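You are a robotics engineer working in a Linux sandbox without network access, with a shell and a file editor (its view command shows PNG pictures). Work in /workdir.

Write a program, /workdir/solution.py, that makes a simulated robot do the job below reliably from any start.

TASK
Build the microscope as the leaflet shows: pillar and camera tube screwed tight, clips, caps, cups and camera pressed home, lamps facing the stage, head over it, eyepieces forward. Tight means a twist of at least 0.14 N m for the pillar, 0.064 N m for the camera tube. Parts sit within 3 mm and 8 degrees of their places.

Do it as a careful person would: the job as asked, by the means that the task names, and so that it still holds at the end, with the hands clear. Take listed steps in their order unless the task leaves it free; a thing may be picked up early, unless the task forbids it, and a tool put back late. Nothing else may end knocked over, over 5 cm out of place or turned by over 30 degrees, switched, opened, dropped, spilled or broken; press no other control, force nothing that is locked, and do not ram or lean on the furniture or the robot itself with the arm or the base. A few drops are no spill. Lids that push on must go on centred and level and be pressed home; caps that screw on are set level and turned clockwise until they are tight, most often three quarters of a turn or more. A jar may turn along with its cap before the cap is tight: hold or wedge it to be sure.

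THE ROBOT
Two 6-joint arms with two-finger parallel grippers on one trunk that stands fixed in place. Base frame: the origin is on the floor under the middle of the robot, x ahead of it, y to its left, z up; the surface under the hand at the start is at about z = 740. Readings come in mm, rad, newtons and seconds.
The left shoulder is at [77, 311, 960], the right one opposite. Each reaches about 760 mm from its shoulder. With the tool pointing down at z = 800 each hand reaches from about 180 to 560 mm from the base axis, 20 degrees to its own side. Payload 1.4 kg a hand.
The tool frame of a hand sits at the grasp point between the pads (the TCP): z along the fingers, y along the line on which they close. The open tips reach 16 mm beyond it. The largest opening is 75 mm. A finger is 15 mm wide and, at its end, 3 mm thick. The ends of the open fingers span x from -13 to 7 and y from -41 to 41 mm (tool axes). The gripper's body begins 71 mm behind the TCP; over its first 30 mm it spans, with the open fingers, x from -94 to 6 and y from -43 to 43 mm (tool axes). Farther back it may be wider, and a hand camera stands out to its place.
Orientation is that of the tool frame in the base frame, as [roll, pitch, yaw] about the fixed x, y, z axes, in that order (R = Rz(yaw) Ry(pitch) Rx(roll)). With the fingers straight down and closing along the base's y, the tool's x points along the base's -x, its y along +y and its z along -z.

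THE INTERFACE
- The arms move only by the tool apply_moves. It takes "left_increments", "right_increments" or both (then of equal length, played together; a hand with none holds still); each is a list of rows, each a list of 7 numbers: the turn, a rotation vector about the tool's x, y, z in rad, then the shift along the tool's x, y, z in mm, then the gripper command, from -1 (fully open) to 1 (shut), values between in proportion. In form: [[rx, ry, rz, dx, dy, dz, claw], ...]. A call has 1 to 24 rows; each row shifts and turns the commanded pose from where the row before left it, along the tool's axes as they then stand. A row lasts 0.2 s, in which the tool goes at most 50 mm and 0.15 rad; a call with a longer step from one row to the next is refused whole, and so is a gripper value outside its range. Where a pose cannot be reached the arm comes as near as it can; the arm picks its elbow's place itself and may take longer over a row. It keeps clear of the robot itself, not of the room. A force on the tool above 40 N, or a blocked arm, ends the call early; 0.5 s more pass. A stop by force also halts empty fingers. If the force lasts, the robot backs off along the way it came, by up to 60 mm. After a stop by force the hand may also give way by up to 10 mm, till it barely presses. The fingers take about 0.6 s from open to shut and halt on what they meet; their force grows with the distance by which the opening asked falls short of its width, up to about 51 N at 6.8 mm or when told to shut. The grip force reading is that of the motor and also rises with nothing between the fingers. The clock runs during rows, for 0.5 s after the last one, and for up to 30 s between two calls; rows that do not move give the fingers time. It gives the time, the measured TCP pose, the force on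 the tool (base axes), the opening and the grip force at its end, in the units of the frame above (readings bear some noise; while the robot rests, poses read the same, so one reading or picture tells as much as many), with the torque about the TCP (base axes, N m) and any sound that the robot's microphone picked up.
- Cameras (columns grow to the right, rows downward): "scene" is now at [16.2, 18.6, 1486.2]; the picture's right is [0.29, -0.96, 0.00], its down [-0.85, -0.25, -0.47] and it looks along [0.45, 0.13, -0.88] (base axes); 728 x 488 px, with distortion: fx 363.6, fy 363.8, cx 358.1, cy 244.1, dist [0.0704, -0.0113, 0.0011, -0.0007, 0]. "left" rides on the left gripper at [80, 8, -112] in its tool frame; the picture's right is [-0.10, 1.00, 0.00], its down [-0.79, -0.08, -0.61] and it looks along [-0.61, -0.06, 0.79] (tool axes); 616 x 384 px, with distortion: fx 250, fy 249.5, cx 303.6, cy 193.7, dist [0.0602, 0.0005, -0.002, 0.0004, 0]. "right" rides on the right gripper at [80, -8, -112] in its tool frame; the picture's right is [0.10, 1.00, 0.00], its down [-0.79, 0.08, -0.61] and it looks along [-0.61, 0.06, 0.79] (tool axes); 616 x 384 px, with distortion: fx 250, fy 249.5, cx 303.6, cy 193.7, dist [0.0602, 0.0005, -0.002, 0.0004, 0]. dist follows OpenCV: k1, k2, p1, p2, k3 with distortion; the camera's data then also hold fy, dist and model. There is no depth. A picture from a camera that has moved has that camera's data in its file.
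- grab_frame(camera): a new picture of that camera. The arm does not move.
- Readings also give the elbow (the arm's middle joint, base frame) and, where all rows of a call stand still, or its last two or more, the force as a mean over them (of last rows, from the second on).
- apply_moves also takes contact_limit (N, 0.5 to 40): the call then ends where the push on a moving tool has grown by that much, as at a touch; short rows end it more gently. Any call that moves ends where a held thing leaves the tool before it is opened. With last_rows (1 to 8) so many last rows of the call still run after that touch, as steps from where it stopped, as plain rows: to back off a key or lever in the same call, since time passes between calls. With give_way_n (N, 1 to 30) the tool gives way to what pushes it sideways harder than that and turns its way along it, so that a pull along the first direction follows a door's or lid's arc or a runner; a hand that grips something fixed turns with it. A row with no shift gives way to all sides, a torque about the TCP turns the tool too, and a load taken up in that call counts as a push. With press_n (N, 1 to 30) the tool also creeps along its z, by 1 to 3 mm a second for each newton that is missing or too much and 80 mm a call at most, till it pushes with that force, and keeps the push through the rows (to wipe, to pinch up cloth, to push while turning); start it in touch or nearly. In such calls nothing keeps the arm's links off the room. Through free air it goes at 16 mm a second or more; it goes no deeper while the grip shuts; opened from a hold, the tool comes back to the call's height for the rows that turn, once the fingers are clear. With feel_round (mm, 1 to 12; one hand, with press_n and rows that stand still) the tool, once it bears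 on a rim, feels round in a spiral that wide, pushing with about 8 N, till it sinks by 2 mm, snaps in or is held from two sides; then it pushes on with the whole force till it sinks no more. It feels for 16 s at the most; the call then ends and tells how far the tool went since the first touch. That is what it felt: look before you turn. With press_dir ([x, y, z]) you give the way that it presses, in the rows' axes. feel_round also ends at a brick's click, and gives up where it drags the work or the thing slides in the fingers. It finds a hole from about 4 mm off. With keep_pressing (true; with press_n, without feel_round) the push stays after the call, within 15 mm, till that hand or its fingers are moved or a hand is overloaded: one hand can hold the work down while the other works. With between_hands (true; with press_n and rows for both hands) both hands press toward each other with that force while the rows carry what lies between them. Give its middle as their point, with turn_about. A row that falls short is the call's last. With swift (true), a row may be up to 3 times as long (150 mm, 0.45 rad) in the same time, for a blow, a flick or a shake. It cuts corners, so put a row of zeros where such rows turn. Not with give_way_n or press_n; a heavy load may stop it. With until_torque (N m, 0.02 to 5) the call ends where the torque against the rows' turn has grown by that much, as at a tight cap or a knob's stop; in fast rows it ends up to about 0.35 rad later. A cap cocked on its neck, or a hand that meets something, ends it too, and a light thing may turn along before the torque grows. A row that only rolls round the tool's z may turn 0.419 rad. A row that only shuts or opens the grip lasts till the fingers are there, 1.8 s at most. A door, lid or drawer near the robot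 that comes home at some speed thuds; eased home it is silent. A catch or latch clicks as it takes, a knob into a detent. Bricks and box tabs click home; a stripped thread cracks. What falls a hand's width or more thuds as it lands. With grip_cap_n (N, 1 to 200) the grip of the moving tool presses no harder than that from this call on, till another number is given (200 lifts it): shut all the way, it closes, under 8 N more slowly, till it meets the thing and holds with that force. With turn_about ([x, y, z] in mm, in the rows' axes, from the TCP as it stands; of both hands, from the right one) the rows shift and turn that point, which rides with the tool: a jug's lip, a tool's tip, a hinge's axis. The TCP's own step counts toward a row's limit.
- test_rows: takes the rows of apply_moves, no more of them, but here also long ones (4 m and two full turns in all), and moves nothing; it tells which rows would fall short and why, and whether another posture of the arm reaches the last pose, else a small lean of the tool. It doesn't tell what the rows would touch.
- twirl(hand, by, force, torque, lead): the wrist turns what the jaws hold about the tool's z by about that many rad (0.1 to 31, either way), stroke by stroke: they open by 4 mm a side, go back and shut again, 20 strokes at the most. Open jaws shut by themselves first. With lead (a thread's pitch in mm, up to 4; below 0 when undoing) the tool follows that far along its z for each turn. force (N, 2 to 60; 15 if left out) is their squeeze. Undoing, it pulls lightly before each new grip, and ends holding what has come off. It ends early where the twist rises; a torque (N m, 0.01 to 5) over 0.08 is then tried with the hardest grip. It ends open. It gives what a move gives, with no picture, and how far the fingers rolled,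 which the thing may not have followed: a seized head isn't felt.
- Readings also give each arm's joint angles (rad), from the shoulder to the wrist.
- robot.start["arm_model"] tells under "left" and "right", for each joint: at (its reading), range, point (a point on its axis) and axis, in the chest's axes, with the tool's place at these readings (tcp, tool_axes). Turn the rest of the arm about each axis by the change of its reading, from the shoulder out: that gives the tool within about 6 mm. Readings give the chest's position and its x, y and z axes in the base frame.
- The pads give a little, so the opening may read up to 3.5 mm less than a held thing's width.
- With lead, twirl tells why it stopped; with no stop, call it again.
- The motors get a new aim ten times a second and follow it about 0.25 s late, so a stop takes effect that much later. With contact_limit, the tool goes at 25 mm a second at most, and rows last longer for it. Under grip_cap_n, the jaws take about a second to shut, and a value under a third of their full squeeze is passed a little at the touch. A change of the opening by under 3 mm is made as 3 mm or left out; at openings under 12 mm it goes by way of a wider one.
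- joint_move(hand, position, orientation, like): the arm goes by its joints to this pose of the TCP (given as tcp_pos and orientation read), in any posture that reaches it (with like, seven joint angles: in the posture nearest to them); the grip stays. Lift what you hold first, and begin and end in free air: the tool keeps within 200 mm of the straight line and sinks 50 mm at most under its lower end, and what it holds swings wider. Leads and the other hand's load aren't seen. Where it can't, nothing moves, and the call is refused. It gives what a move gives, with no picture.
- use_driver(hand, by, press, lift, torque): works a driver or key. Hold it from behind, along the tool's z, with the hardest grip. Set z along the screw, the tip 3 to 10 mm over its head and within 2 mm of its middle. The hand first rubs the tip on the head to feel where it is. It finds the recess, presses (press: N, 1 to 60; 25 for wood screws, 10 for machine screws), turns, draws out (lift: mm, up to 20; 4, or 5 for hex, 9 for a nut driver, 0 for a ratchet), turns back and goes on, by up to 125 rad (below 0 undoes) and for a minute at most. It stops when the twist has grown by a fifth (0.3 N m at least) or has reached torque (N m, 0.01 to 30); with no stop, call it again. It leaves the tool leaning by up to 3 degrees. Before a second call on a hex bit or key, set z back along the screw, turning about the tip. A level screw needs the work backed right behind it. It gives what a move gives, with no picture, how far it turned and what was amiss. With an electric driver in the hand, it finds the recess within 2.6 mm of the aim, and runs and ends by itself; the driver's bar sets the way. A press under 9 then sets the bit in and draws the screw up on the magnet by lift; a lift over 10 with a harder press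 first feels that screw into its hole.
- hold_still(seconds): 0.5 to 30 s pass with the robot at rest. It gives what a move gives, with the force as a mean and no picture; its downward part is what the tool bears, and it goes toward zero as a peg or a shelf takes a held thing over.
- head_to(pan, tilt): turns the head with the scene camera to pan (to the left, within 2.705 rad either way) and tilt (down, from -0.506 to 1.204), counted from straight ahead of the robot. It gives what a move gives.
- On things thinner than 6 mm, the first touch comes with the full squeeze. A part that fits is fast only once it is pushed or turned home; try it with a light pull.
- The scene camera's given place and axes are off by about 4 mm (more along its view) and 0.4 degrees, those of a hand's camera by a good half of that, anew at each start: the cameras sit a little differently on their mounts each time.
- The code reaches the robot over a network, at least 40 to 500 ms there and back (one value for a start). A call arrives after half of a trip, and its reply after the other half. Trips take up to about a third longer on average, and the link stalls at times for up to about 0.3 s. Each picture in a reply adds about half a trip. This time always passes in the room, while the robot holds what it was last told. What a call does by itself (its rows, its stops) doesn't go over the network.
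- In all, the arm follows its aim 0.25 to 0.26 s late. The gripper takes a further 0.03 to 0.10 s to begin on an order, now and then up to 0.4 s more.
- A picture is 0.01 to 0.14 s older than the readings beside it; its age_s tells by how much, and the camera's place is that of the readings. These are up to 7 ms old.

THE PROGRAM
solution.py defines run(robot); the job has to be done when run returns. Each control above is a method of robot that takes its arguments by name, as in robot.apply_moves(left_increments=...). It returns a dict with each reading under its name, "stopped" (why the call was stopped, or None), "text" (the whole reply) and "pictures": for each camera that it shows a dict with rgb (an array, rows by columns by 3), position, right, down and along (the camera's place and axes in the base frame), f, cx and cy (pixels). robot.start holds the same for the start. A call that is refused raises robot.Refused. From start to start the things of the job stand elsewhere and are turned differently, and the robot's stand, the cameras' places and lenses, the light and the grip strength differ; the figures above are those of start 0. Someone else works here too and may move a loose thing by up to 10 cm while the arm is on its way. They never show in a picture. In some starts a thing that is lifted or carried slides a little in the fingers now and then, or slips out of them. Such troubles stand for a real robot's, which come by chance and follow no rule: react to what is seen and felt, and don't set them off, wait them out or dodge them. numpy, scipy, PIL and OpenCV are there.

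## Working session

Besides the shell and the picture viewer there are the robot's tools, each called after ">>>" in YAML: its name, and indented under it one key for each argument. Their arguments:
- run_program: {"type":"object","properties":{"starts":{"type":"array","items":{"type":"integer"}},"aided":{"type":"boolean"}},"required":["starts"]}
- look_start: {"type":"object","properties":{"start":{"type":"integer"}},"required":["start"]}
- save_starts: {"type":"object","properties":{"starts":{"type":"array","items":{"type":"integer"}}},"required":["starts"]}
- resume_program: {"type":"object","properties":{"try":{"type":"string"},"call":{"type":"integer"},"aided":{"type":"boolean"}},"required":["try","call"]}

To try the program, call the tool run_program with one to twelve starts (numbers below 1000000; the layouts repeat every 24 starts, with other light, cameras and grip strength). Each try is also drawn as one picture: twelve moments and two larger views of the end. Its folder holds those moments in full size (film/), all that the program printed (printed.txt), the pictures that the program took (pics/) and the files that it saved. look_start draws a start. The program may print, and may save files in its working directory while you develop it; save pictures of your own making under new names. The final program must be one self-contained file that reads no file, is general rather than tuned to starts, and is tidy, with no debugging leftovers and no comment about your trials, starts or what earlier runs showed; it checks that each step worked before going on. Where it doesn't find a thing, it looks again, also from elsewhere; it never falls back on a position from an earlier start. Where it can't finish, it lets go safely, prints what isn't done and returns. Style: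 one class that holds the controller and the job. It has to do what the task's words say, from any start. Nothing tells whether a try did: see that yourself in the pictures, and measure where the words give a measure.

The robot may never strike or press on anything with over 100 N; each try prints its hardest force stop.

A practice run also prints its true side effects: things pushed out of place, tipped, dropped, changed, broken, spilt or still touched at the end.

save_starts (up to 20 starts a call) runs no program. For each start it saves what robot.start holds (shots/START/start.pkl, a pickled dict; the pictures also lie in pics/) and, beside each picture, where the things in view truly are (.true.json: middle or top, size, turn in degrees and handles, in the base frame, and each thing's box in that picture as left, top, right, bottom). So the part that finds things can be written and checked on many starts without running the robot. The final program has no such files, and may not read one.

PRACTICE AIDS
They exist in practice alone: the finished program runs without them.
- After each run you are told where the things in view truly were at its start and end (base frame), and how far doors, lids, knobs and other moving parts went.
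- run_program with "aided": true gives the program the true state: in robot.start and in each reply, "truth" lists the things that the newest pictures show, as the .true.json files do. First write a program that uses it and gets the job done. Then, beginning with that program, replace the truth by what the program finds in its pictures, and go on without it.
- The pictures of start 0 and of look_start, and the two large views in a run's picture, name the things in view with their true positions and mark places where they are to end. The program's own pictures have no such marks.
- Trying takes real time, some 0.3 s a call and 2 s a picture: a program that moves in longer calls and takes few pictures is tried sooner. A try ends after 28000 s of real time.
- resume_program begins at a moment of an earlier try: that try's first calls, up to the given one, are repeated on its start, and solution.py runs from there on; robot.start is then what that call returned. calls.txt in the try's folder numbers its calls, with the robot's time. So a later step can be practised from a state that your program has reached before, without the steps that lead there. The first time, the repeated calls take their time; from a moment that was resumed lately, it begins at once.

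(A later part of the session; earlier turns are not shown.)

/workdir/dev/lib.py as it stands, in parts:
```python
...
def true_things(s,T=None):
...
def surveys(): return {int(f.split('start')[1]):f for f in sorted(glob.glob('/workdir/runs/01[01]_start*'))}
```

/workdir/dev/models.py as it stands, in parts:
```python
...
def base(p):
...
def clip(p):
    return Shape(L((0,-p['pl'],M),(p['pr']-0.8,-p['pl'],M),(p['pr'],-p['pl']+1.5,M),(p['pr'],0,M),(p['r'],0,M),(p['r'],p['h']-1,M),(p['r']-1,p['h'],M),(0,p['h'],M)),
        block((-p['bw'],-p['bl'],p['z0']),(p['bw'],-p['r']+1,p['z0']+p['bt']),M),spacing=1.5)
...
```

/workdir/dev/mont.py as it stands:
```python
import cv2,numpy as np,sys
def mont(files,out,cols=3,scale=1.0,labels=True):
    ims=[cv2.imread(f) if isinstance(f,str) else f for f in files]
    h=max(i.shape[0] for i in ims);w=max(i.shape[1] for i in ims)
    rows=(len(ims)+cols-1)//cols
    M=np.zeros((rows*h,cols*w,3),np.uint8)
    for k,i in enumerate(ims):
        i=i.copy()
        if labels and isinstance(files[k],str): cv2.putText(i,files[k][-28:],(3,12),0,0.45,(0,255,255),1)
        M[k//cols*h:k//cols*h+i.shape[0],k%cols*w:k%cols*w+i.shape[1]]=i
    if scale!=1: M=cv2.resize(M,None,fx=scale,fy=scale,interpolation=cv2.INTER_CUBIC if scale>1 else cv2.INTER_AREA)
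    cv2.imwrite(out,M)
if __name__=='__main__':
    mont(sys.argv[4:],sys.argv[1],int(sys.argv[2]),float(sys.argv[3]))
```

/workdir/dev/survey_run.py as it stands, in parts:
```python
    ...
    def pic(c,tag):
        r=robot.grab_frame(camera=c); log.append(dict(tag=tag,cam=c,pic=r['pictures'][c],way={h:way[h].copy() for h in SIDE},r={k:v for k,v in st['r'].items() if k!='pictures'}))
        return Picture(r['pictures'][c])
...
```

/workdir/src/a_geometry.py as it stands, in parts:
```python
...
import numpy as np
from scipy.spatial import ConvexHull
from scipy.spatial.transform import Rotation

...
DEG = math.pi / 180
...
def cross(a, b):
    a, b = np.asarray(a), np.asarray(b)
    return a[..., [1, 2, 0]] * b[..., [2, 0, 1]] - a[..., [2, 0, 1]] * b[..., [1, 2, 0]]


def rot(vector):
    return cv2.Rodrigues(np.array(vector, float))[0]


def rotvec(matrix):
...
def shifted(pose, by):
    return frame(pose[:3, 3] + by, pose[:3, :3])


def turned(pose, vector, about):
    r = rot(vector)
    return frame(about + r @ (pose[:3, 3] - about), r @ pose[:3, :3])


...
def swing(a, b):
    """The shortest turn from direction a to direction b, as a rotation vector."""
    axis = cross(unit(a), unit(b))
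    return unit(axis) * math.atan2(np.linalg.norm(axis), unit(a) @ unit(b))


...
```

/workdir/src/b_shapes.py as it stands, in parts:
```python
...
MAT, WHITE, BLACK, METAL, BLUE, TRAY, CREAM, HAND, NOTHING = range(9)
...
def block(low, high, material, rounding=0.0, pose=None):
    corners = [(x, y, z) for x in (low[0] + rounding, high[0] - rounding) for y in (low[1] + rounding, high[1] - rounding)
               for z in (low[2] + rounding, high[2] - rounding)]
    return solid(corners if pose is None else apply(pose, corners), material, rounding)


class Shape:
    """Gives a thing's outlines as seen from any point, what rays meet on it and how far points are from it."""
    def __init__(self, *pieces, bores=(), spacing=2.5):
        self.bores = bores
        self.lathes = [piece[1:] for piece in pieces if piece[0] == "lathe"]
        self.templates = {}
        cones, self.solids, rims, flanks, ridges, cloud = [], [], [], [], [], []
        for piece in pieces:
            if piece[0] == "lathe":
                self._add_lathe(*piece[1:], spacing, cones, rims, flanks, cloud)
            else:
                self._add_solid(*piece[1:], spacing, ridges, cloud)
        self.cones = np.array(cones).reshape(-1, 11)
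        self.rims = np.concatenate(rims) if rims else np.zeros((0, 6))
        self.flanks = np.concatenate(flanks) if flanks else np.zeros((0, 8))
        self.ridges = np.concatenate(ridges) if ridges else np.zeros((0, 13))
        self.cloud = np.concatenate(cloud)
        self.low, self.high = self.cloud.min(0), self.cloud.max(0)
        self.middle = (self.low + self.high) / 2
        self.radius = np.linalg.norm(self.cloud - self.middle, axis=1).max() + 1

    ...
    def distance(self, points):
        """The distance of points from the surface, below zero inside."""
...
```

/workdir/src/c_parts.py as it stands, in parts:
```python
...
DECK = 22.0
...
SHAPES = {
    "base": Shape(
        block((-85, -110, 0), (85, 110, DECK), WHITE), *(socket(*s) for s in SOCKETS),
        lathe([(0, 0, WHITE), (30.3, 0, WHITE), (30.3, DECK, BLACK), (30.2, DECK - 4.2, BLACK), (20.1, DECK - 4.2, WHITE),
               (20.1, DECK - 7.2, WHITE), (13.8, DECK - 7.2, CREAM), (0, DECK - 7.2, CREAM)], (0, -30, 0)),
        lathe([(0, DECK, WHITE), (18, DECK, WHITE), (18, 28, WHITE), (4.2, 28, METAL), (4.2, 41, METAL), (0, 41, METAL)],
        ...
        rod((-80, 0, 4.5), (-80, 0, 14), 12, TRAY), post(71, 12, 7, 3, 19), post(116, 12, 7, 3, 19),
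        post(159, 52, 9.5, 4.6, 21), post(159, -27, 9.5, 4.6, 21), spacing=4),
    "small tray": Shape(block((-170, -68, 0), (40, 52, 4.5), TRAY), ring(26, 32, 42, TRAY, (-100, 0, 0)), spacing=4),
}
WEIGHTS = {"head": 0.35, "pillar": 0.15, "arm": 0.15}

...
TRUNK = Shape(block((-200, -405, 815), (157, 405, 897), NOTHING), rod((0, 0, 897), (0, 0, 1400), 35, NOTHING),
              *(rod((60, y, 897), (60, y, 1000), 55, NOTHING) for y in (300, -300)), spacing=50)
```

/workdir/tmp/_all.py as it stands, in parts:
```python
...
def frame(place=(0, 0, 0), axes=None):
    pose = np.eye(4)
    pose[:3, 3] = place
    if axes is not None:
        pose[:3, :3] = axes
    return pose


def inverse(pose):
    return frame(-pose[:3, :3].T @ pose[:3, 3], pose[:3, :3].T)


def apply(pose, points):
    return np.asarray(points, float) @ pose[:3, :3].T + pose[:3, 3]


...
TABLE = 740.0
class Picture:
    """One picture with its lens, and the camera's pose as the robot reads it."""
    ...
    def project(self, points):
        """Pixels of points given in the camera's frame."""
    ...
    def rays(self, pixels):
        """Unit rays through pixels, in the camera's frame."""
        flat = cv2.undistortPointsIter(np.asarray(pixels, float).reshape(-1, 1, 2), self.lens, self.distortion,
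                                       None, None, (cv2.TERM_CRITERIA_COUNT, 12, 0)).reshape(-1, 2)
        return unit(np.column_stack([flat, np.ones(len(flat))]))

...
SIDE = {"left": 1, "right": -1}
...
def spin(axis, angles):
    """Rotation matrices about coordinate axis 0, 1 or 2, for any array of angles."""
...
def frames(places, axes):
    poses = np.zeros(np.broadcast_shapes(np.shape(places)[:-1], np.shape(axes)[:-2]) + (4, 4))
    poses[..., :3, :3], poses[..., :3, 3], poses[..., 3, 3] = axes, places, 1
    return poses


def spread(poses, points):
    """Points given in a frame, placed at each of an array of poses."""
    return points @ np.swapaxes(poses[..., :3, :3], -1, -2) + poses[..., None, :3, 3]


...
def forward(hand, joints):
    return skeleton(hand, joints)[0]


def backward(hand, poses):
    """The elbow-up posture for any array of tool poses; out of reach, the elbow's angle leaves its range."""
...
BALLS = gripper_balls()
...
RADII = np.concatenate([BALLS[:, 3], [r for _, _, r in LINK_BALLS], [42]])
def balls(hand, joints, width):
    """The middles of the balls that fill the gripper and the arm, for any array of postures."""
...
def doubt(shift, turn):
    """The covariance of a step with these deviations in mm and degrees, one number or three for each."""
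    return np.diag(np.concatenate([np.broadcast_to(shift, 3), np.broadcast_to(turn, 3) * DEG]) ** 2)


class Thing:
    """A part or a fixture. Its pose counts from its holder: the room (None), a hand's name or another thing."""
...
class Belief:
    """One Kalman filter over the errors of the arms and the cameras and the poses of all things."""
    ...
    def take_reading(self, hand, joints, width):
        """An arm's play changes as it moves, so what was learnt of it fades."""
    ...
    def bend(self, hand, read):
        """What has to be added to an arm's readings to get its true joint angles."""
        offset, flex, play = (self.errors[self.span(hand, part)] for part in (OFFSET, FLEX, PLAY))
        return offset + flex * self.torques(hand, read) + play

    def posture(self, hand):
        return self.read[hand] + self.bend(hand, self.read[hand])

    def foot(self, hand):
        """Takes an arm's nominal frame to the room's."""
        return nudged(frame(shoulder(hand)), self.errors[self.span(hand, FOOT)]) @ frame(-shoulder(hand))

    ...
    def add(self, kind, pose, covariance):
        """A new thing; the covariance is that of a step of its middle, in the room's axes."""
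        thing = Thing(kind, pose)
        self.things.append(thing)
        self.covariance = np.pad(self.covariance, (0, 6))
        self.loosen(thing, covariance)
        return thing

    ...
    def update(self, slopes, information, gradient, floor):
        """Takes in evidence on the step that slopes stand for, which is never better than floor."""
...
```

View /workdir/tmp/m.png

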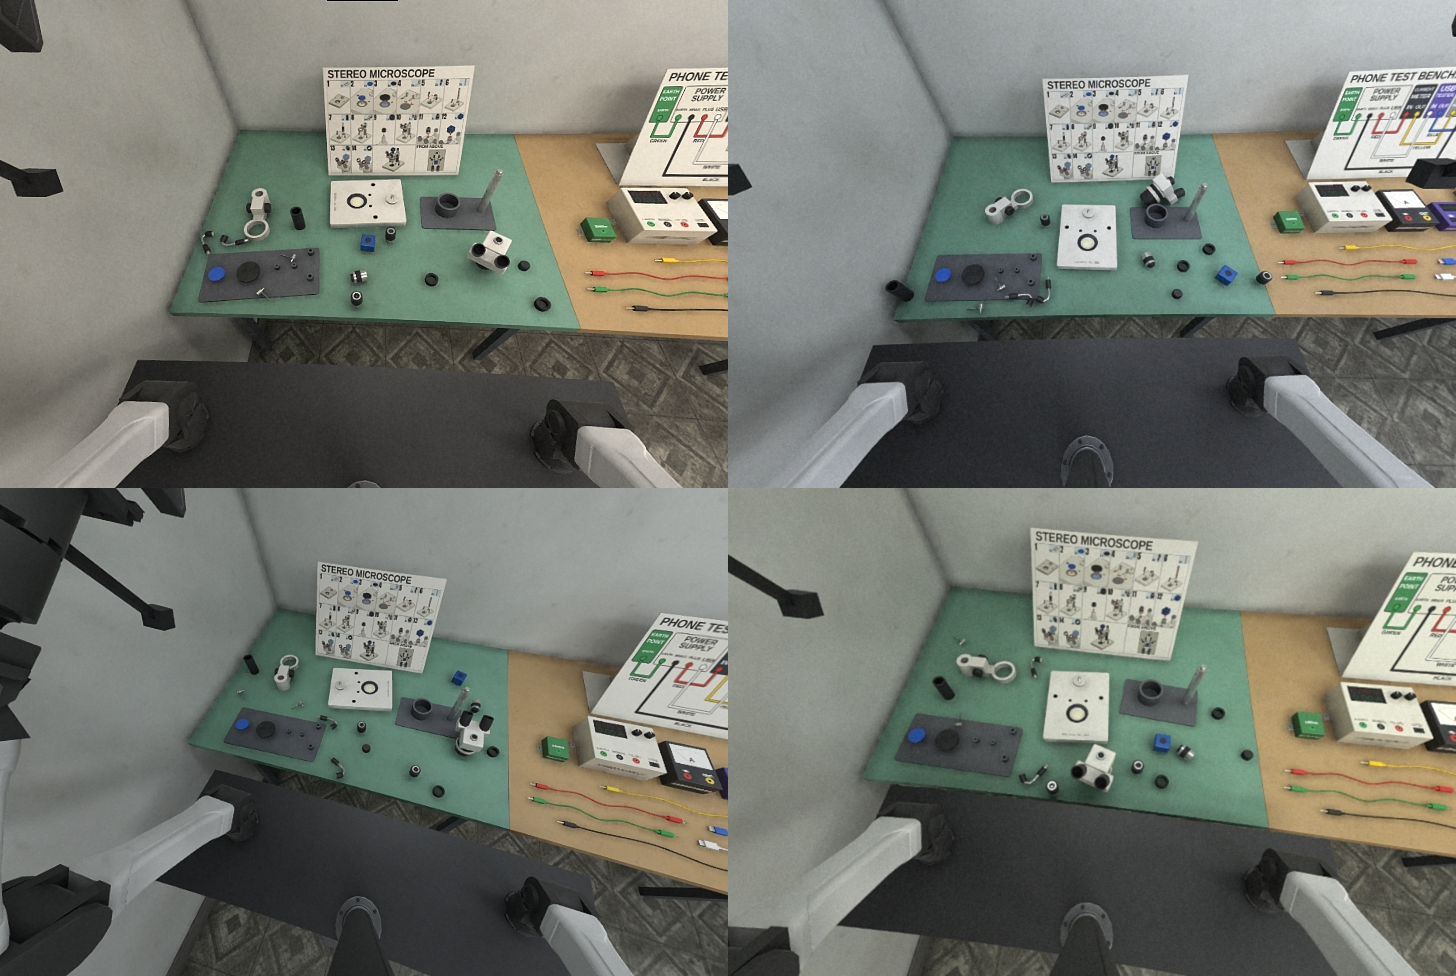

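```bash
cd /workdir && cat > dev/t20.py <<'EOF'
from lib import *
from scipy.optimize import least_squares
F=pickle.load(open('tmp/surveyfit.pkl','rb'))
D={4:[(329,175),(463,174),(323,69),(474,66)],7:[(322,182),(449,180),(315,79),(460,75)],13:[(315,172),(425,185),(318,75),(446,90)],9:[(309,165),(442,172),(303,40),(470,54)]}
for s in F:
    e=[e for e in pickle.load(open(surveys()[s]+'/log.pkl','rb')) if 'pic' in e][0]; p=Picture(e['pic']); C=F[s]['cams'][0]
    c=p.smooth; green=(c[...,1]>1.2*c[...,0])&(c[...,1]>1.06*c[...,2]); n,lab,stt,_=cv2.connectedComponentsWithStats(green.astype(np.uint8)); k=1+stt[1:,4].argmax()
    px=np.argwhere(lab==k)[:,::-1]; R=p.rays(px)@C[:3,:3].T; W=C[:3,3]+R*((740-C[2,3])/R[:,2:]); lo,hi=np.percentile(W[:,:2],[0.2,99.8],axis=0)
    (cx,cy),(w,h),a=cv2.minAreaRect(W[:,:2].astype(np.float32))
    b=[q for k,q in F[s]['things'] if k=='base'][0]
    print(s,'f',round(p.lens[0,0]),'cam',C[:3,3].round(),'mat',lo.round(),hi.round(),(hi-lo).round(),'ang %.1f'%a,'base',b[:2,3].round())
    if s in D:
        def f(x):
            P=frame([x[0],x[1],740],spin(2,x[2])@spin(1,x[3])); q=apply(inverse(C)@P,[[0,x[4]/2,0],[0,-x[4]/2,0],[0,x[4]/2,x[5]],[0,-x[4]/2,x[5]]]); return (p.project(q)-D[s]).ravel()
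        r=least_squares(f,[700,100,0,.3,430,330],x_scale=[1,1,.01,.01,1,1]); print('    leaflet',r.x*[1,1,57.3,57.3,1,1],abs(r.fun).max().round(1))
EOF
python dev/t20.py
```

```text
2 f 306 cam [  18.    1. 1484.] mat [ 195. -486.] [893. 489.] [698. 975.] ang 90.0 base [467. -17.]
0 f 364 cam [  16.   19. 1492.] mat [ 195. -338.] [893. 637.] [698. 975.] ang 0.0 base [456. 130.]
1 f 308 cam [  24.    6. 1487.] mat [ 195. -437.] [892. 538.] [697. 975.] ang 0.0 base [478.  32.]
10 f 296 cam [  17.   -3. 1494.] mat [ 243. -487.] [941. 488.] [698. 975.] ang 89.8 base [515.  12.]
11 f 325 cam [  20.    3. 1504.] mat [ 243. -438.] [941. 538.] [699. 975.] ang 90.0 base [533.  56.]
13 f 262 cam [  15.   19. 1499.] mat [ 241. -338.] [944. 639.] [704. 978.] ang 0.1 base [600. 166.]
    leaflet [719.64 165.19   5.54  36.97 427.52 310.54] 0.9
3 f 341 cam [  15.    6. 1485.] mat [ 167. -438.] [843. 538.] [676. 976.] ang 0.1 base [448.  42.]
4 f 315 cam [  29.    5. 1490.] mat [ 292. -487.] [989. 487.] [697. 974.] ang 0.1 base [658.  15.]
    leaflet [787.84 -75.23   2.78  38.73 438.97 304.01] 0.7
5 f 298 cam [  27.   17. 1497.] mat [ 290. -339.] [993. 637.] [702. 976.] ang 0.2 base [592. 158.]
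6 f 286 cam [  25.    4. 1489.] mat [ 242. -439.] [943. 539.] [701. 978.] ang 0.1 base [531.  34.]
7 f 287 cam [  23.   -1. 1491.] mat [ 241. -489.] [943. 489.] [702. 978.] ang 89.8 base [489. -11.]
    leaflet [ 716.14 -105.66    0.69   38.98  439.83  308.09] 0.4
8 f 276 cam [  20.   21. 1493.] mat [ 288. -339.] [990. 637.] [702. 976.] ang 0.1 base [532. 134.]
9 f 311 cam [  15.    7. 1498.] mat [ 194. -388.] [890. 588.] [696. 976.] ang 0.1 base [464.  88.]
    leaflet [654.33  35.3    0.96  27.69 409.56 308.69] 2.0
```

```bash
cd /workdir && python - <<'EOF'
import re
s=open('src/c_parts.py').read()
s=s.replace('''spacing=4),
}
''','''spacing=4),
    "leaflet": Shape(block((0, -218, 0), (4, 218, 308), WHITE, pose=frame(axes=rot(38 * DEG * Y))), spacing=10),
}
''')
open('src/c_parts.py','w').write(s)
EOF
cat > src/g_grips.py <<'EOF'
# ---------------------------------------------------------------- how the parts are held, and where they go

ROUND = {"filter", "plate", "pillar", "sleeve", "cap", "tube", "eyepiece", "cup"}
SWIVELS = {"clip", "lamp", "arm", "head", "camera"}
STEP = 7.5 * DEG
TIP, PAD = [(2.2, 14), (5, 13.7)], [(2, 11), (0, 5), (-4, 0)]


def around(height, width, cost, depths, azimuths=(0,)):
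    return [((0, 0, height), spin(2, a * DEG) @ Y, width, cost, depths) for a in azimuths]


def both_ways(point, closing, width, cost, depths=PAD):
    return [(point, way * np.array(closing, float), width, cost, depths) for way in (1, -1)]


HANDLES = {
    "filter": around(1.5, 40, 0, None),
    "plate": around(2.5, 60, 0, None),
    "clip": around(9.5, 11, 0, TIP, range(0, 360, 15)),
    "lamp": around(13, 14.6, 0, TIP + PAD[:1], range(0, 360, 15)),
    "pillar": [h for z, cost in ((70, 0.2), (100, 0), (130, 0.1)) for h in around(z, 22, cost, PAD[1:])],
    "sleeve": around(45, 32, 0, PAD[1:]) + around(58, 32, 0.1, PAD[:2]),
    "arm": around(34, 44.4, 0.2, PAD, range(0, 360, 15)) + around(22, 44.4, 0.2, PAD[1:], range(0, 360, 15))
    + both_ways((0, -39.4, 28), X, 64, 0.3),
    "cap": around(7.5, 26, 0, TIP + PAD[:1]),
    "head": [h for y, z, cost in ((-4, 46, 0), (6, 48, 0.1), (18, 48, 0.3), (6, 38, 0.1)) for h in both_ways((0, y, z), X, 56, cost)]
    + around(17, 58.8, 0.3, PAD[:2], range(0, 360, 15))
    + [h for x in (-37, 37) for h in both_ways((x, -38.5, 42), Y, 36, 1.5)],
    "tube": around(17, 30, 0, PAD) + around(25, 30, 0.1, PAD[:2]),
    "camera": around(22, 38, 0, PAD) + around(28, 38, 0.1, PAD[:2]),
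    "eyepiece": around(13, 29, 0, PAD),
    "cup": around(8, 32.9, 0, TIP + PAD[:1]),
}


class Grips:
    """The ways to pinch one kind of part: the tool's pose in the part's frame, the pinched point, width and cost."""

    known = {}

    def __init__(self, kind):
        found = []
        for point, closing, width, cost, depths in HANDLES[kind]:
            for tilt in np.arange(-24, 24) * STEP:
                down = rot(tilt * closing) @ -Z
                axes = np.column_stack([cross(closing, down), closing, down])
                for x, z in depths or self.flush(axes, point[2]):
                    found.append((frame(point - axes @ [x, 0, z], axes), point, width, cost + 0.02 * max(z - 5, 0)))
        tools, points, widths, costs = (np.array(column, float) for column in zip(*found))
        inside = spread(tools, BALLS[:, :3] + widths[:, None, None] * BALLS[:, 4:] * Y)
        room = SHAPES[kind].distance(inside.reshape(-1, 3)).reshape(len(tools), -1) - BALLS[:, 3]
        kept = (room > np.where(BALLS[:, 2] > -60, -0.3, 4)).all(1)
        self.tools, self.points, self.widths, self.costs = tools[kept], points[kept], widths[kept], costs[kept]
        self.openings = np.minimum(self.widths + 16, 75)

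    @staticmethod
    def flush(axes, height):
        """The point of the pads that takes a disc so that the fingers end level with its underside."""
        if axes[2, 2] > -0.6:
            return []
        corner = min([(7.5, 0, 16.2), (2.2, 0, 16.2), (-3, 0, 16.2)], key=lambda c: axes[2] @ c + 1e-3 * abs(c[0] - 2))
        return [(corner + (height - 0.8) * axes[2])[::2]]

    @classmethod
    def of(cls, kind):
        if kind not in cls.known:
            cls.known[kind] = cls(kind)
        return cls.known[kind]


def about_z(pose, angles):
    return pose @ frames(np.zeros(3), spin(2, angles))


def twins(kind, pose):
    """The poses that a part may be taken to have when it has this one, as far as they are of use for a grip."""
    if kind not in ROUND:
        return about_z(pose, np.arange(4 if kind == "camera" else 1) * math.pi / 2)
    ends = [pose]
    if kind in ("filter", "sleeve"):
        ends.append(turned(pose, math.pi * pose[:3, 0], apply(pose, SHAPES[kind].middle)))
    if abs(pose[2, 2]) > 0.7:
        return np.concatenate([about_z(end, np.arange(24) * 2 * STEP) for end in ends])
    return np.concatenate([about_z(end, math.atan2(end[2, 1], end[2, 0]) + np.array([0, math.pi])) for end in ends])


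class Seat:
    """Where a part goes on another, how far it slides in, and how it is made fast."""

    def __init__(self, kind, on, place, entry, fit=None, axes=None):
        self.kind, self.on, self.pose, self.entry, self.fit = kind, on, frame(place, axes), entry, fit
        self.parent = self.part = None


def leaflet_steps():
    """The seats in the leaflet's order. Each names the part that bears it; a cup, which of the two eyepieces."""
    lean, aim = spin(0, 30 * DEG), math.atan2(64, 52)
    return [
        [Seat("filter", "base", (0, -30, DECK - 7.2), 7.2)],
        [Seat("plate", "base", (0, -30, DECK - 4.2), 4.2)],
        [Seat("clip", "base", (x, 10, DECK), 8, "press") for x in (-22, 22)],
        [Seat("lamp", "base", (way * 64, 22, DECK), 11, None, spin(2, -way * aim)) for way in (-1, 1)],
        [Seat("pillar", "base", (0, 75, 28), 13, "screw")],
        [Seat("sleeve", "pillar", (0, 0, 0), 158)],
        [Seat("arm", "pillar", (0, 0, 70), 88)],
        [Seat("cap", "pillar", (0, 0, 150.8), 7.2, "press")],
        [Seat("head", "arm", (0, -105.5, 17.5), 33)],
        [Seat("tube", "head", (0, 8, 61), 6.5, "screw")],
        [Seat("camera", "tube", (0, 0, 33.1), 6.2, "press")],
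        [Seat("eyepiece", "head", (x, -56.4, 82.7), 19.5, None, lean) for x in (-28, 28)],
        [Seat("cup", "eyepiece", (0, 0, 23.3), 4.6, "press") for _ in range(2)]]


def resting(kind, up, place=(0, 0), yaw=0.0):
    """The pose of a part on the table with this direction of its own upward, and its middle over a place."""
    shape, axes = SHAPES[kind], spin(2, yaw) @ rot(swing(up, Z) if up[2] > -0.999 else math.pi * X)
    return frame([*(place - (axes @ shape.middle)[:2]), TABLE - (shape.cloud @ axes[2]).min()], axes)


RESTS = {kind: [Z] for kind in HANDLES}
RESTS.update(clip=[X, -X], lamp=[X, -X], tube=[Z, X], eyepiece=[Z, X], sleeve=[Z], camera=[Z, X], cap=[Z, X])


EOF
cat > src/h_space.py <<'EOF'
# ---------------------------------------------------------------- free room, and the ways through it

FAR = 30.0
OTHER = {"left": "right", "right": "left"}
PARK = np.array([0, -0.7, 1.6, 0.3, 0, 0])
PADDED = RADII + np.concatenate([np.clip((10 - BALLS[:, 2]) * 0.04, 0, 6), np.full(len(RADII) - len(BALLS), 10)])


class Space:
    """What one arm may run into. Postures are true joint angles, and a gap is never counted as more than FAR."""

    def __init__(self, belief, hand, without=()):
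        self.hand, self.foot, self.mat = hand, belief.foot(hand), belief.mat
        self.bend = belief.bend(hand, belief.read[hand])
        self.solids = [(thing.shape, belief.pose(thing)) for thing in belief.things
                       if thing not in without and thing.holder != hand]
        self.solids += [(BENCH, frame([0, self.mat[0, 1], TABLE])), (TRUNK, np.eye(4))]
        other = OTHER[hand]
        self.other = apply(belief.foot(other), balls(other, belief.posture(other), belief.width[other]))

    def postures(self, tools):
        return backward(self.hand, inverse(self.foot) @ tools)

    def tools(self, postures):
        return self.foot @ forward(self.hand, postures)

    def slack(self, postures):
        return slack(postures - self.bend)

    def gap(self, points, radii, solids=None):
        """The least gap between the surroundings and each row of balls."""
        gaps = np.minimum(points[..., 2] - TABLE, (self.mat[1] - 4 - points[..., :2]).min(-1)) - radii
        shape, gaps, points = gaps.shape, gaps.ravel(), points.reshape(-1, 3)
        radii = np.broadcast_to(radii, shape).ravel()
        low, high = points.min(0) - radii.max() - FAR, points.max(0) + radii.max() + FAR
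        for solid, pose in self.solids if solids is None else solids:
            middle, reach = apply(pose, solid.middle), np.abs(pose[:3, :3]) @ (solid.high - solid.middle)
            if (middle + reach > low).all() and (middle - reach < high).all():
                near = np.flatnonzero(points[:, 2] - radii < middle[2] + reach[2] + FAR)
                near = near[(np.abs(points[near] - middle) - reach).max(1) < radii[near] + FAR]
                gaps[near] = np.minimum(gaps[near], solid.distance((points[near] - pose[:3, 3]) @ pose[:3, :3]) - radii[near])
        near = np.flatnonzero(SIDE[self.hand] * points[:, 1] - radii < (SIDE[self.hand] * self.other[:, 1] + RADII).max() + FAR)
        if len(near):
            big = RADII > 12
            apart = cdist(points[near], self.other[big]) - RADII[big] - 15
            gaps[near] = np.minimum(gaps[near], apart.min(1) - radii[near])
        return np.minimum(gaps.reshape(shape), FAR)

    def clearance(self, postures, width, load=None):
        """The gaps that the fingertips leave, and those of the rest of the arm with its load (a shape and its pose)."""
        gaps = self.gap(apply(self.foot, balls(self.hand, postures, width)), PADDED)
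        tips = np.flatnonzero(BALLS[:, 2] > -10)
        rest = np.delete(gaps, tips, -1).min(-1)
        if load is not None:
            rest = np.minimum(rest, self.gap(spread(self.tools(postures) @ load[1], load[0].sparse), 2).min(-1))
        return gaps[..., tips].min(-1), rest

    def passable(self, start, end, width, load, margin):
        """Whether the joints may go straight from one posture to another; near the ends the margin shrinks."""
        ends = self.tools(np.linspace(start, end, 6))
        far = np.linalg.norm(np.diff(ends[:, :3, 3], axis=0), axis=1).sum() + 150 * np.abs(end - start)[3:].max()
        share = np.linspace(0, 1, int(far / 20) + 3)
        gaps = np.minimum(*self.clearance(start + share[:, None] * (end - start), width, load))
        return (gaps >= np.minimum(margin, np.minimum(gaps[0] + 0.1 * far * share, gaps[-1] + 0.1 * far * (1 - share)) - 1)).all()

    def route(self, start, end, width, load=None):
        """Postures that lead from one posture to another, or None."""
        if self.passable(start, end, width, load, 20):
            return [end]
        random, ends = np.random.default_rng(1), self.tools(np.array([start, end]))
        ups = [self.postures(np.array([shifted(tool, [-0.3 * up, 0, up]) for up in (40, 80, 140)])) for tool in ends]
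        ups = [rise[self.slack(rise) > 0.05] for rise in ups]
        share = random.uniform(0, 1, (300, 1))
        vias = start + share * (end - start)
        vias += random.uniform(0, 0.8, (300, 1)) * (PARK - vias) * [0.3, 1, 1, 1, 0.5, 0] + random.normal(0, 0.2, (300, 6))
        vias = vias[self.slack(vias) > 0.1]
        vias = vias[np.minimum(*self.clearance(vias, width, load)) > 20]
        nodes = np.vstack([start, end, *ups, vias[:60]])
        lengths = cdist(nodes * [3, 3, 2, 1, 1, 0.5], nodes * [3, 3, 2, 1, 1, 0.5]) + 0.3
        for margin in (20, 9):
            graph, checked = lengths.copy(), set()
            for _ in range(150):
                cost, before = dijkstra(graph, indices=1, return_predecessors=True)
                if not np.isfinite(cost[0]):
                    break
                path = [0]
                while path[-1] != 1:
                    path.append(before[path[-1]])
                for a, b in zip(path, path[1:]):
                    if (a, b) not in checked and not self.passable(nodes[a], nodes[b], width, load, margin):
                        graph[a, b] = graph[b, a] = np.inf
                        break
                    checked.add((a, b))
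                else:
                    return list(nodes[path[1:]])
        return None

    def access(self, kind, poses, out, exact=True):
        """What it costs to take or leave a part with each grip at each of these poses, when it leaves along out."""
        grips = Grips.of(kind)
        tools = poses[:, None] @ grips.tools
        costs, open_ = np.full(tools.shape[:2], np.inf), tools[..., 2, 2] < 0.2
        tools, which = tools[open_], np.nonzero(open_)[1]
        stages = np.stack([tools, tools @ frame(-35 * Z), frames(tools[:, :3, 3] + out, tools[:, :3, :3])], 1)
        postures = self.postures(stages)
        room = self.slack(postures).min(1)
        cost = np.where(room > 0.06, grips.costs[which] + 0.12 / np.maximum(room, 0.06), np.inf)
        good = np.flatnonzero(np.isfinite(cost))
        if len(good):
            low = (spread(tools[good], BALLS[:, :3])[..., 2] - PADDED[:len(BALLS)]).min(1)
            cost[good[low < TABLE - 0.6]] = np.inf
        for stage in range(3 if exact else 0):
            good = np.flatnonzero(np.isfinite(cost))
            if len(good):
                tips, rest = self.clearance(postures[good, stage], grips.openings[which[good]])
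                squeeze = 1.5 / (np.maximum(rest, 0) + 1.5) + 1 / (np.maximum(tips, 0) + 1.5)
                cost[good] += np.where((tips > -0.6) & (rest > 0), squeeze * (1 if stage == 0 else 0.4), np.inf)
        costs[open_] = cost
        return costs


class Stop:
    """A pose that a part may be taken from or left at, with its twins and what each grip of each hand costs there."""

    def __init__(self, poses, out, cost=0.0, seated=False):
        self.poses, self.out, self.cost, self.seated, self.exact = poses, out, cost, seated, False

    def rate(self, spaces, kind, exact):
        costs = np.hstack([space.access(kind, self.poses, self.out, exact) for space in spaces.values()])
        self.exact, self.twin, self.costs = exact, costs.argmin(0), costs.min(0) + (0 if exact else 0.9)


def free_spots(belief, space, part):
    """Places on the mat with the most room round them, spread over what the arms reach."""
    low, high = belief.mat
    grid = np.mgrid[max(low[0] + 45, 240):600:20, low[1] + 60:high[1] - 60:20].reshape(2, -1).T
    room = np.full(len(grid), 140.0)
    for shape, pose in space.solids[:-2]:
        room = np.minimum(room, cdist(grid, apply(pose, shape.cloud[::3])[:, :2]).min(1))
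    room -= np.hypot(*(part.shape.high - part.shape.middle)[:2]) if part.kind not in ("lamp", "clip") else part.shape.radius
    room = np.minimum(room, np.minimum(high[1] - grid[:, 1], 200) - 70)
    spots = []
    for wish in ((380, 0), (300, 0), (460, 0), (380, 130), (380, -130), (400, 300), (400, -300), (300, 200), (300, -200)):
        merit = np.where(room > 10, np.minimum(room, 70) - 0.3 * np.linalg.norm(grid - wish, axis=1), -np.inf)
        for spot in spots:
            merit[np.linalg.norm(grid - spot, axis=1) < 45] = -np.inf
        if np.isfinite(merit.max()):
            spots.append(grid[merit.argmax()])
    return spots


def seat_stops(belief, space, seat):
    """The seat as a stop; a part that swivels there may also be put in turned, at a cost."""
    pose = belief.pose(seat.parent) @ seat.pose
    out = pose[:3, 2] * (seat.entry + 12)
    if seat.kind in ROUND:
        return [Stop(about_z(pose, np.arange(24) * 2 * STEP), out, 0, True)]
    stops = []
    for yaw in np.arange(-11, 13) * 2 * STEP if seat.kind != "camera" else np.arange(-2, 4) * 2 * STEP:
        sweep = about_z(pose, np.linspace(0, yaw, int(abs(yaw) / STEP) + 1))
        others = [solid for solid in space.solids if not np.allclose(solid[1], belief.pose(seat.parent))]
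        above = SHAPES[seat.kind].sparse[SHAPES[seat.kind].sparse[:, 2] > 1]
        gaps = space.gap(spread(sweep, above), 0, others).min(1)
        if gaps.min() >= min(gaps[0] - 0.3, 3):
            stops.append(Stop(twins(seat.kind, sweep[-1]), out, 1.5 + abs(yaw) if yaw else 0, True))
    return stops


def plan(belief, part, seat, hands=tuple(SIDE)):
    """The cheapest way of a part to its seat, over the table where need be.

    Gives its cost and its legs: the hand, the grip, the poses to take and to leave the part at, and the stop."""
    kind, count = part.kind, len(Grips.of(part.kind).tools)
    spaces = {hand: Space(belief, hand, [part]) for hand in hands}
    source = Stop(twins(kind, belief.pose(part)), Z * (45 if kind == "head" else 25))
    source.rate(spaces, kind, True)
    stops, best = [source] + seat_stops(belief, spaces[hands[0]], seat), (np.inf, [])
    for stop in stops[1:]:
        stop.rate(spaces, kind, False)
    for by_table in (False, True):
        if by_table:
            for spot in free_spots(belief, spaces[hands[0]], part):
                for up in RESTS[kind]:
                    for yaw in np.arange(1 if kind in ROUND and up is Z else 12) * 4 * STEP:
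                        stops.append(Stop(twins(kind, resting(kind, up, spot, yaw)), 25 * Z, 2.0))
                        stops[-1].rate(spaces, kind, False)
        while True:
            costs, fees = np.array([stop.costs for stop in stops]), np.array([stop.cost for stop in stops])
            seated = np.array([stop.seated for stop in stops])
            total, trails = np.where(np.arange(len(stops)) == 0, 0, np.inf), [[] for _ in stops]
            for _ in range(4 if by_table else 1):
                holding = np.where(seated, np.inf, total)[:, None] + costs
                reached = holding.min(0) + costs + fees[:, None]
                trails = [trails[holding[:, grip].argmin()] + [(holding[:, grip].argmin(), grip, i)]
                          if reached[i, grip] < total[i] else trails[i] for i, grip in enumerate(reached.argmin(1))]
                total = np.minimum(total, reached.min(1))
            end = np.where(seated, total, np.inf).argmin()
            unsure = [stops[i] for _, _, i in trails[end] if not stops[i].exact]
            if not unsure:
                break
            unsure[-1].rate(spaces, kind, True)
        if seated[end] and np.isfinite(total[end]):
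            best = total[end], [(hands[grip // count], grip % count, stops[a].poses[stops[a].twin[grip]],
                                 stops[b].poses[stops[b].twin[grip]], stops[b]) for a, grip, b in trails[end]]
        if best[0] < 6:
            break
    return best


EOF
python - <<'EOF'
s=open('/workdir/src/a_geometry.py').read()
s=s.replace("from scipy.spatial import ConvexHull\n","from scipy.sparse.csgraph import dijkstra\nfrom scipy.spatial import ConvexHull\nfrom scipy.spatial.distance import cdist\n")
open('/workdir/src/a_geometry.py','w').write(s)
s=open('/workdir/src/b_shapes.py').read()
s=s.replace("""        self.low, self.high =""","""        self.sparse = self.cloud[np.unique((self.cloud / 9).round(), axis=0, return_index=True)[1]]
        self.low, self.high =""")
open('/workdir/src/b_shapes.py','w').write(s)
s=open('/workdir/src/c_parts.py').read()
s=s.replace("TRUNK = ","BENCH = Shape(block((0, -600, 0), (1100, -45, 25), NOTHING), block((450, -600, 0), (1100, -60, 120), NOTHING), spacing=50)\nTRUNK = ")
open('/workdir/src/c_parts.py','w').write(s)
EOF
cat >> dev/lib.py <<'EOF'

def mat_of(pic,C):
    c=pic.smooth; green=(c[...,1]>1.2*c[...,0])&(c[...,1]>1.06*c[...,2]); n,lab,stt,_=cv2.connectedComponentsWithStats(green.astype(np.uint8)); k=1+stt[1:,4].argmax()
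    px=np.argwhere(lab==k)[:,::-1]; R=pic.rays(px)@C[:3,:3].T; W=C[:3,3]+R*((740-C[2,3])/R[:,2:]); return np.percentile(W[:,:2],[0.2,99.8],axis=0)
def true_belief(s):
    st=pickle.load(open(f'/workdir/shots/{s}/start.pkl','rb')); B=Belief(); pic=Picture(st['pictures']['scene']); m=mat_of(pic,pic.read)
    for h in SIDE: B.take_reading(h,PARK.copy(),75)
    for k,p,ex in true_things(s): B.add(k,p,doubt(1,1))
    b=[t for t in B.things if t.kind=='base'][0]
    back=min((745,795,845,893,942,991,1040),key=lambda v:abs(v-m[1,0])); left=min((438,488,538,588,638,688),key=lambda v:abs(v-m[1,1]))
    B.mat=np.array([[back-700,left-978],[back,left]],float); B.add('leaflet',frame([back-225,left-560,740]),doubt(1,1))
    return B
EOF
cat > dev/t21.py <<'EOF'
from lib import *
for k in HANDLES: t0=time.time(); print(k,len(Grips.of(k).tools),'%.1fs'%(time.time()-t0),end='; ')
for s in map(int,sys.argv[1:]):
    B=true_belief(s); base=[t for t in B.things if t.kind=='base'][0]; t0=time.time(); line=[]
    while sum(t.kind=='cup' for t in B.things)<2: B.add('cup',resting('cup',Z,free_spots(B,Space(B,'left'),Thing('cup',np.eye(4)))[4]),doubt(1,1))
    done=[base]
    for group in leaflet_steps():
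        for i,seat in enumerate(group):
            ps=[t for t in done if t.kind==seat.on]; seat.parent=ps[i%len(ps)]
            c=[t for t in B.things if t.kind==seat.kind and t not in done]
            if not c: line.append(seat.kind+' ?'); B.add(seat.kind,seat.pose,doubt(1,1)); part=B.things[-1]
            else:
                part=c[0]; cost,legs=plan(B,part,seat); S=B.pose(seat.parent)@seat.pose
                def d(l):
                    G=Grips.of(seat.kind).tools[l[1]]; return l[0][0].upper()+'%d>%d'%tuple(np.degrees(np.arccos(-(p@G)[2,2].clip(-1,1)))+.5 for p in l[2:4])
                line.append('%s %.0f '%(seat.kind[:4],cost)+','.join(map(d,legs))+(' y%d'%round(np.degrees(rotvec(inverse(S)@legs[-1][4].poses[0])[2])) if legs and legs[-1][4].cost else ''))
            part.holder,part.pose=seat.parent,seat.pose.copy(); done.append(part)
    print('\n%d (%d,%d) %.0fs: '%(s,*base.pose[:2,3],time.time()-t0)+' | '.join(line),flush=True)
EOF
time python dev/t21.py 0 2
```

```text
filter 15 0.0s; plate 15 0.0s; clip 1394 0.1s; lamp 2808 0.3s; pillar 218 0.0s; sleeve 192 0.0s; arm 1205 0.5s; cap 144 0.0s; head 584 0.4s; tube 240 0.0s; camera 240 0.0s; eyepiece 144 0.0s; cup 106 0.0s; 
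0 (455,130) 6s: filt inf  | plat inf  | clip 9 L8>8,L30>60 y-75 | clip inf  | lamp 5 L40>53 y-30 | lamp 4 L38>53 y30 | pill 1 R68>68 | slee 1 L60>60 | arm 1 L53>53 | cap 1 L45>45 | head 4 L53>53 y90 | tube 5 R23>23,L15>75 | came 1 L37>37 | eyep 1 L15>33 | eyep 1 R45>64 | cup 1 L37>47 | cup 1 L37>47

2 (466,-17) 7s: filt inf  | plat inf  | clip 8 L37>37,R38>53 y-30 | clip 5 R30>60 y-75 | lamp 4 R38>53 y15 | lamp 8 R15>15,L38>53 y75 | pill 1 R60>60 | slee 1 L60>60 | arm 1 L53>53 | cap 1 R45>45 | head 1 R37>37 | tube 2 R8>83 | came 1 R37>37 | eyep 1 R45>52 | eyep 1 R30>29 | cup 1 R0>30 | cup 1 R37>47
real	0m13.739s
user	0m15.977s
sys	0m0.264s
```

```bash
cd /workdir && python - <<'EOF'
s=open('src/g_grips.py').read()
s=s.replace("""        self.openings = np.minimum(self.widths + 16, 75)
""","")
s=s.replace('''    """Where a part goes on another, how far it slides in, and how it is made fast."""

    def __init__(self, kind, on, place, entry, fit=None, axes=None):
        self.kind, self.on, self.pose, self.entry, self.fit = kind, on, frame(place, axes), entry, fit
''','''    """Where a part goes on another, how far it slides in, how it is made fast, and how far above it is let go."""

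    def __init__(self, kind, on, place, entry, fit=None, axes=None, drop=0.0):
        self.kind, self.on, self.pose, self.entry, self.fit, self.drop = kind, on, frame(place, axes), entry, fit, drop
''')
s=s.replace('DECK - 7.2), 7.2)]','DECK - 7.2), 7.2, drop=2.2)]').replace('DECK - 4.2), 4.2)]','DECK - 4.2), 4.2, drop=3.4)]')
open('src/g_grips.py','w').write(s)
s=open('src/h_space.py').read()
s=s.replace("def access(self, kind, poses, out, exact=True):","def access(self, kind, poses, out, spare, exact=True):")
s=s.replace('''when it leaves along out."""''','''when it leaves along out
        and the fingers open by spare."""''')
s=s.replace("grips.openings[which[good]]","np.minimum(grips.widths[which[good]] + spare, 75)")
s=s.replace("""        self.poses, self.out, self.cost, self.seated, self.exact = poses, out, cost, seated, False
""","""        self.poses, self.out, self.cost, self.seated, self.exact = poses, out, cost, seated, False
        self.spare = 7 if seated else 14
""")
s=s.replace("self.out, exact) for","self.out, self.spare, exact) for")
s=s.replace("    pose = belief.pose(seat.parent) @ seat.pose\n","    pose = belief.pose(seat.parent) @ seat.pose @ frame(seat.drop * Z)\n")
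open('src/h_space.py','w').write(s)
EOF
export OMP_NUM_THREADS=1 OPENBLAS_NUM_THREADS=1; (python dev/t21.py $(seq 0 11) > tmp/a.txt &  python dev/t21.py $(seq 12 23) > tmp/b.txt; wait); cat tmp/a.txt tmp/b.txt | grep -v '^$' | grep -v '^filter'
```

```text
0 (455,130) 6s: filt 2 L37>37 | plat 2 L30>30 | clip 9 L22>22,L30>60 y-75 | clip inf  | lamp 5 L40>53 y-30 | lamp 4 L38>53 y30 | pill 1 R68>68 | slee 1 L60>60 | arm 1 L53>53 | cap 2 L45>45 | head 4 L53>53 y90 | tube 4 R15>15,R15>75 | came 1 L37>37 | eyep 1 L15>33 | eyep 1 R45>64 | cup 1 L37>47 | cup 1 L37>47
1 (477,32) 6s: filt 2 L37>37 | plat 2 L37>37 | clip 8 L45>45 y180 | clip 5 L38>53 y-60 | lamp 6 L0>0,L33>60 | lamp 7 L54>37 y150 | pill 1 R60>60 | slee 1 L60>60 | arm 1 L53>53 | cap 1 L45>45 | head 1 R37>37 | tube 1 R23>68 | came 1 R45>45 | eyep 1 L45>45 | eyep 1 R37>53 | cup 1 R8>37 | cup 1 R30>58
2 (466,-17) 7s: filt 2 L37>37 | plat 2 L37>37 | clip 8 L37>37,R38>53 y-30 | clip 5 R30>60 y-75 | lamp 4 R38>53 y15 | lamp 9 R15>15,R54>37 y90 | pill 1 R60>60 | slee 1 L60>60 | arm 1 L53>53 | cap 1 R45>45 | head 1 R37>37 | tube 2 R8>83 | came 1 R37>37 | eyep 1 R45>52 | eyep 1 R0>30 | cup 1 R0>30 | cup 1 R30>51
3 (447,43) 7s: filt 2 L30>30 | plat 2 L30>30 | clip 5 L30>60 y-75 | clip 8 L15>15,L38>53 y-60 | lamp 6 L8>8,L33>60 | lamp inf  | pill 1 R60>60 | slee 1 L60>60 | arm 4 L8>8,L53>53 | cap 1 R45>45 | head 1 R37>37 | tube 1 R15>75 | came 1 R45>45 | eyep 1 R45>64 | eyep 1 R30>51 | cup 1 R37>58 | cup 1 L37>47
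4 (657,16) 6s: filt inf  | plat inf  | clip inf  | clip inf  | lamp inf  | lamp inf  | pill inf  | slee inf  | arm inf  | cap inf  | head 4 R68>68 | tube 2 R8>97 | came 5 R53>38,L0>90 | eyep inf  | eyep 1 L53>71 | cup 2 L45>59 | cup 1 L45>64
5 (593,158) 4s: filt 2 L45>45 | plat 2 L45>45 | clip 8 L22>22,L30>60 y-30 | clip inf  | lamp 2 L30>60 | lamp 6 L33>60 y120 | pill 1 L90>90 | slee 1 L60>60 | arm 2 L53>53 | cap 2 L53>53 | head inf  | tube 1 R0>90 | came 4 R37>37,L45>45 | eyep 1 L45>64 | eyep 1 L15>37 | cup 1 L45>64 | cup 1 L37>65
6 (530,34) 5s: filt 2 L37>37 | plat 2 L30>30 | clip 6 L15>15,R30>60 | clip 5 L38>53 y-60 | lamp 2 L33>60 | lamp 7 L54>37 y150 | pill 1 R68>68 | slee 1 L60>60 | arm 1 L53>53 | cap 2 L45>45 | head inf  | tube 1 R30>60 | came 1 R45>45 | eyep 1 R45>72 | eyep 1 R53>65 | cup 1 R30>55 | cup 1 R37>65
7 (488,-11) 6s: filt 2 L37>37 | plat 2 L37>37 | clip 5 R30>60 y-15 | clip 5 L30>60 y-75 | lamp 6 L8>8,L33>60 | lamp 9 L27>27,L38>53 y75 | pill 1 R68>68 | slee 2 L60>60 | arm 5 L53>53 y90 | cap 2 R45>45 | head inf  | tube 1 R38>53 | came 1 R45>45 | eyep 1 L53>58 | eyep 1 R23>41 | cup 1 L37>53 | cup 1 R23>48
8 (531,135) 5s: filt 2 L45>45 | plat 2 L37>37 | clip inf  | clip inf  | lamp inf  | lamp inf  | pill 1 R75>75 | slee inf  | arm 6 L53>53 y150 | cap inf  | head inf  | tube 1 L38>53 | came 1 L45>45 | eyep 1 R45>69 | eyep 1 R45>69 | cup 1 L37>53 | cup 1 R37>62
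9 (464,89) 6s: filt 2 L37>37 | plat 2 L30>30 | clip 5 L30>60 y-90 | clip inf  | lamp 6 L22>22,L33>60 | lamp 7 L0>0,L38>53 y30 | pill 1 R60>60 | slee 1 L60>60 | arm 1 L53>53 | cap 2 R45>45 | head 1 L8>8 | tube 1 R0>90 | came 1 L45>45 | eyep 1 L30>29 | eyep 1 L37>47 | cup 1 L37>47 | cup 1 L37>47
10 (514,13) 5s: filt 2 L45>45 | plat 2 L37>37 | clip 6 L37>37,R38>53 | clip 7 L45>45,R38>53 | lamp 6 L0>0,L33>60 | lamp 6 R53>37 y105 | pill 1 R60>60 | slee 1 L60>60 | arm 2 L53>53 | cap 2 L45>45 | head 7 R60>60 y60 | tube 4 R37>37,L23>68 | came 1 R45>45 | eyep 1 L37>53 | eyep 1 R30>51 | cup 1 R37>62 | cup 1 R30>55
11 (532,56) 5s: filt 2 L37>37 | plat 2 L37>37 | clip 5 L38>53 y-60 | clip 6 L0>0,R45>45 | lamp 5 R33>60 y15 | lamp 8 L15>15,L38>53 y75 | pill 1 R75>75 | slee 1 L60>60 | arm 1 L53>53 | cap 2 L45>45 | head inf  | tube 4 R30>30,L23>68 | came 1 L45>45 | eyep 1 L45>52 | eyep 1 R45>64 | cup 1 R37>62 | cup 1 R37>65
12 (471,103) 8s: filt 2 L53>53 | plat 2 L37>37 | clip 8 L0>0,L38>53 y-60 | clip 9 L38>38,L38>53 y-60 | lamp inf  | lamp 8 L15>15,L38>53 y30 | pill 1 R68>68 | slee inf  | arm 4 L53>53 y75 | cap 2 R53>53 | head 1 R37>37 | tube 1 R38>53 | came inf  | eyep 1 R45>69 | eyep 1 R37>33 | cup 1 L37>40 | cup 1 R37>62
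13 (598,166) 5s: filt 2 L45>45 | plat 2 L45>45 | clip 9 L22>22,L30>60 y90 | clip inf  | lamp 5 L0>0,L30>60 | lamp 1 L38>53 | pill 1 L75>75 | slee 1 L60>60 | arm 1 L53>53 | cap 1 L45>45 | head 3 L60>60 | tube 4 R45>45,L15>75 | came inf  | eyep 1 R53>71 | eyep 2 R53>65 | cup 2 R45>64 | cup inf 
14 (499,50) 7s: filt 2 L37>37 | plat 2 L37>37 | clip 6 R15>15,R38>53 | clip inf  | lamp 6 L33>33,L38>53 | lamp 9 L8>8,R53>37 y105 | pill 1 R68>68 | slee 1 L60>60 | arm 1 L53>53 | cap 2 R45>45 | head 3 R45>45 | tube 2 R38>53 | came 1 R53>53 | eyep 1 L37>47 | eyep 1 R45>59 | cup 1 R37>62 | cup 1 R37>62
15 (520,133) 6s: filt 2 L37>37 | plat 2 L37>37 | clip 4 R30>60 | clip 7 L22>22,R38>53 | lamp 5 L38>38,L38>53 | lamp 8 L37>37,L38>53 y75 | pill 1 R75>75 | slee 1 L60>60 | arm 5 L53>53 y135 | cap 2 L45>45 | head 7 R68>68 y75 | tube 4 R30>30,L23>68 | came 3 L53>53 | eyep 1 L37>53 | eyep 1 R45>69 | cup 1 L37>53 | cup 1 R37>62
16 (539,66) 5s: filt 2 L45>45 | plat 2 L45>45 | clip 5 L53>37 y-45 | clip inf  | lamp inf  | lamp inf  | pill 1 R75>75 | slee 1 L60>60 | arm 1 L53>53 | cap 5 R30>30,L45>45 | head 8 R60>30 y60 | tube 4 R0>0,R30>60 | came 1 L45>45 | eyep 1 R45>69 | eyep 1 R45>69 | cup 1 R37>62 | cup 1 R37>65
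17 (498,157) 5s: filt 2 L37>37 | plat 2 L37>37 | clip inf  | clip 9 L8>8,L30>60 y-75 | lamp 4 L30>60 y-15 | lamp inf  | pill 1 L75>75 | slee 1 L60>60 | arm 5 L15>15,L53>53 | cap 5 R45>45,L45>45 | head 4 L53>53 y90 | tube 1 R0>90 | came 3 R53>53 y-30 | eyep 1 R45>69 | eyep 1 R37>62 | cup 1 L37>53 | cup 1 R37>62
18 (538,134) 4s: filt 2 L45>45 | plat 2 L37>37 | clip 7 L45>45 y180 | clip inf  | lamp 1 L38>53 | lamp 8 L22>22,L38>53 y75 | pill 1 L75>75 | slee 1 L60>60 | arm 5 L53>53 y105 | cap inf  | head 4 R60>60 y-105 | tube 1 L38>53 | came 1 L37>37 | eyep 1 R45>69 | eyep 1 R45>69 | cup 1 L37>53 | cup 1 R30>55
19 (444,136) 5s: filt 2 L45>45 | plat 2 L37>37 | clip inf  | clip 6 R15>15,R30>60 | lamp inf  | lamp 6 L40>53 y165 | pill 1 R68>68 | slee 1 L60>60 | arm 4 L45>45 y90 | cap 2 R53>53 | head inf  | tube 1 R8>83 | came 1 R53>53 | eyep 1 L30>35 | eyep 1 R45>64 | cup 1 L37>47 | cup 1 R37>58
20 (459,-3) 9s: filt 2 L30>30 | plat 2 L30>30 | clip 7 R15>15,R38>53 | clip 8 L22>22,R30>60 y-75 | lamp 6 R8>8,L30>60 | lamp 10 L33>33,R33>60 y120 | pill 1 R60>60 | slee 1 L60>60 | arm 4 L53>53 y75 | cap 1 L45>45 | head 1 R37>37 | tube 1 R15>75 | came 1 R30>30 | eyep 1 L45>52 | eyep 1 R8>27 | cup 1 R37>53 | cup 1 R0>30
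21 (504,46) 5s: filt 2 L37>37 | plat 2 L37>37 | clip inf  | clip 5 L30>60 y-45 | lamp 2 L30>60 | lamp 8 L17>17,L38>53 y75 | pill 1 R60>60 | slee inf  | arm 6 L0>0,L53>53 | cap 2 R45>45 | head 1 R37>37 | tube 1 R15>75 | came 1 L37>37 | eyep 1 L37>53 | eyep 1 R45>59 | cup 1 R37>58 | cup 1 R8>25
22 (477,65) 5s: filt 2 L37>37 | plat 2 L37>37 | clip 6 L30>60 y-90 | clip inf  | lamp 5 L45>45 y-45 | lamp 9 L8>8,R53>37 y105 | pill 1 R68>68 | slee 1 L60>60 | arm 4 L53>53 y90 | cap 2 R45>45 | head 6 R60>60 y-75 | tube 2 L8>83 | came 1 L30>30 | eyep 1 R45>69 | eyep 1 R30>51 | cup 1 R37>62 | cup 1 R30>55
23 (486,189) 6s: filt 2 L37>37 | plat 2 L37>37 | clip 5 L38>53 y-60 | clip 6 R8>8,R30>60 | lamp 5 L8>8,L30>60 | lamp 8 L21>21,L38>53 y75 | pill 1 L75>75 | slee 1 L60>60 | arm 5 L53>53 y90 | cap 2 L37>37 | head 4 L37>37 y90 | tube 5 R8>8,L15>75 | came 4 R53>53 y-30 | eyep 1 L23>48 | eyep 1 L30>41 | cup 1 L37>53 | cup 1 R37>62
```

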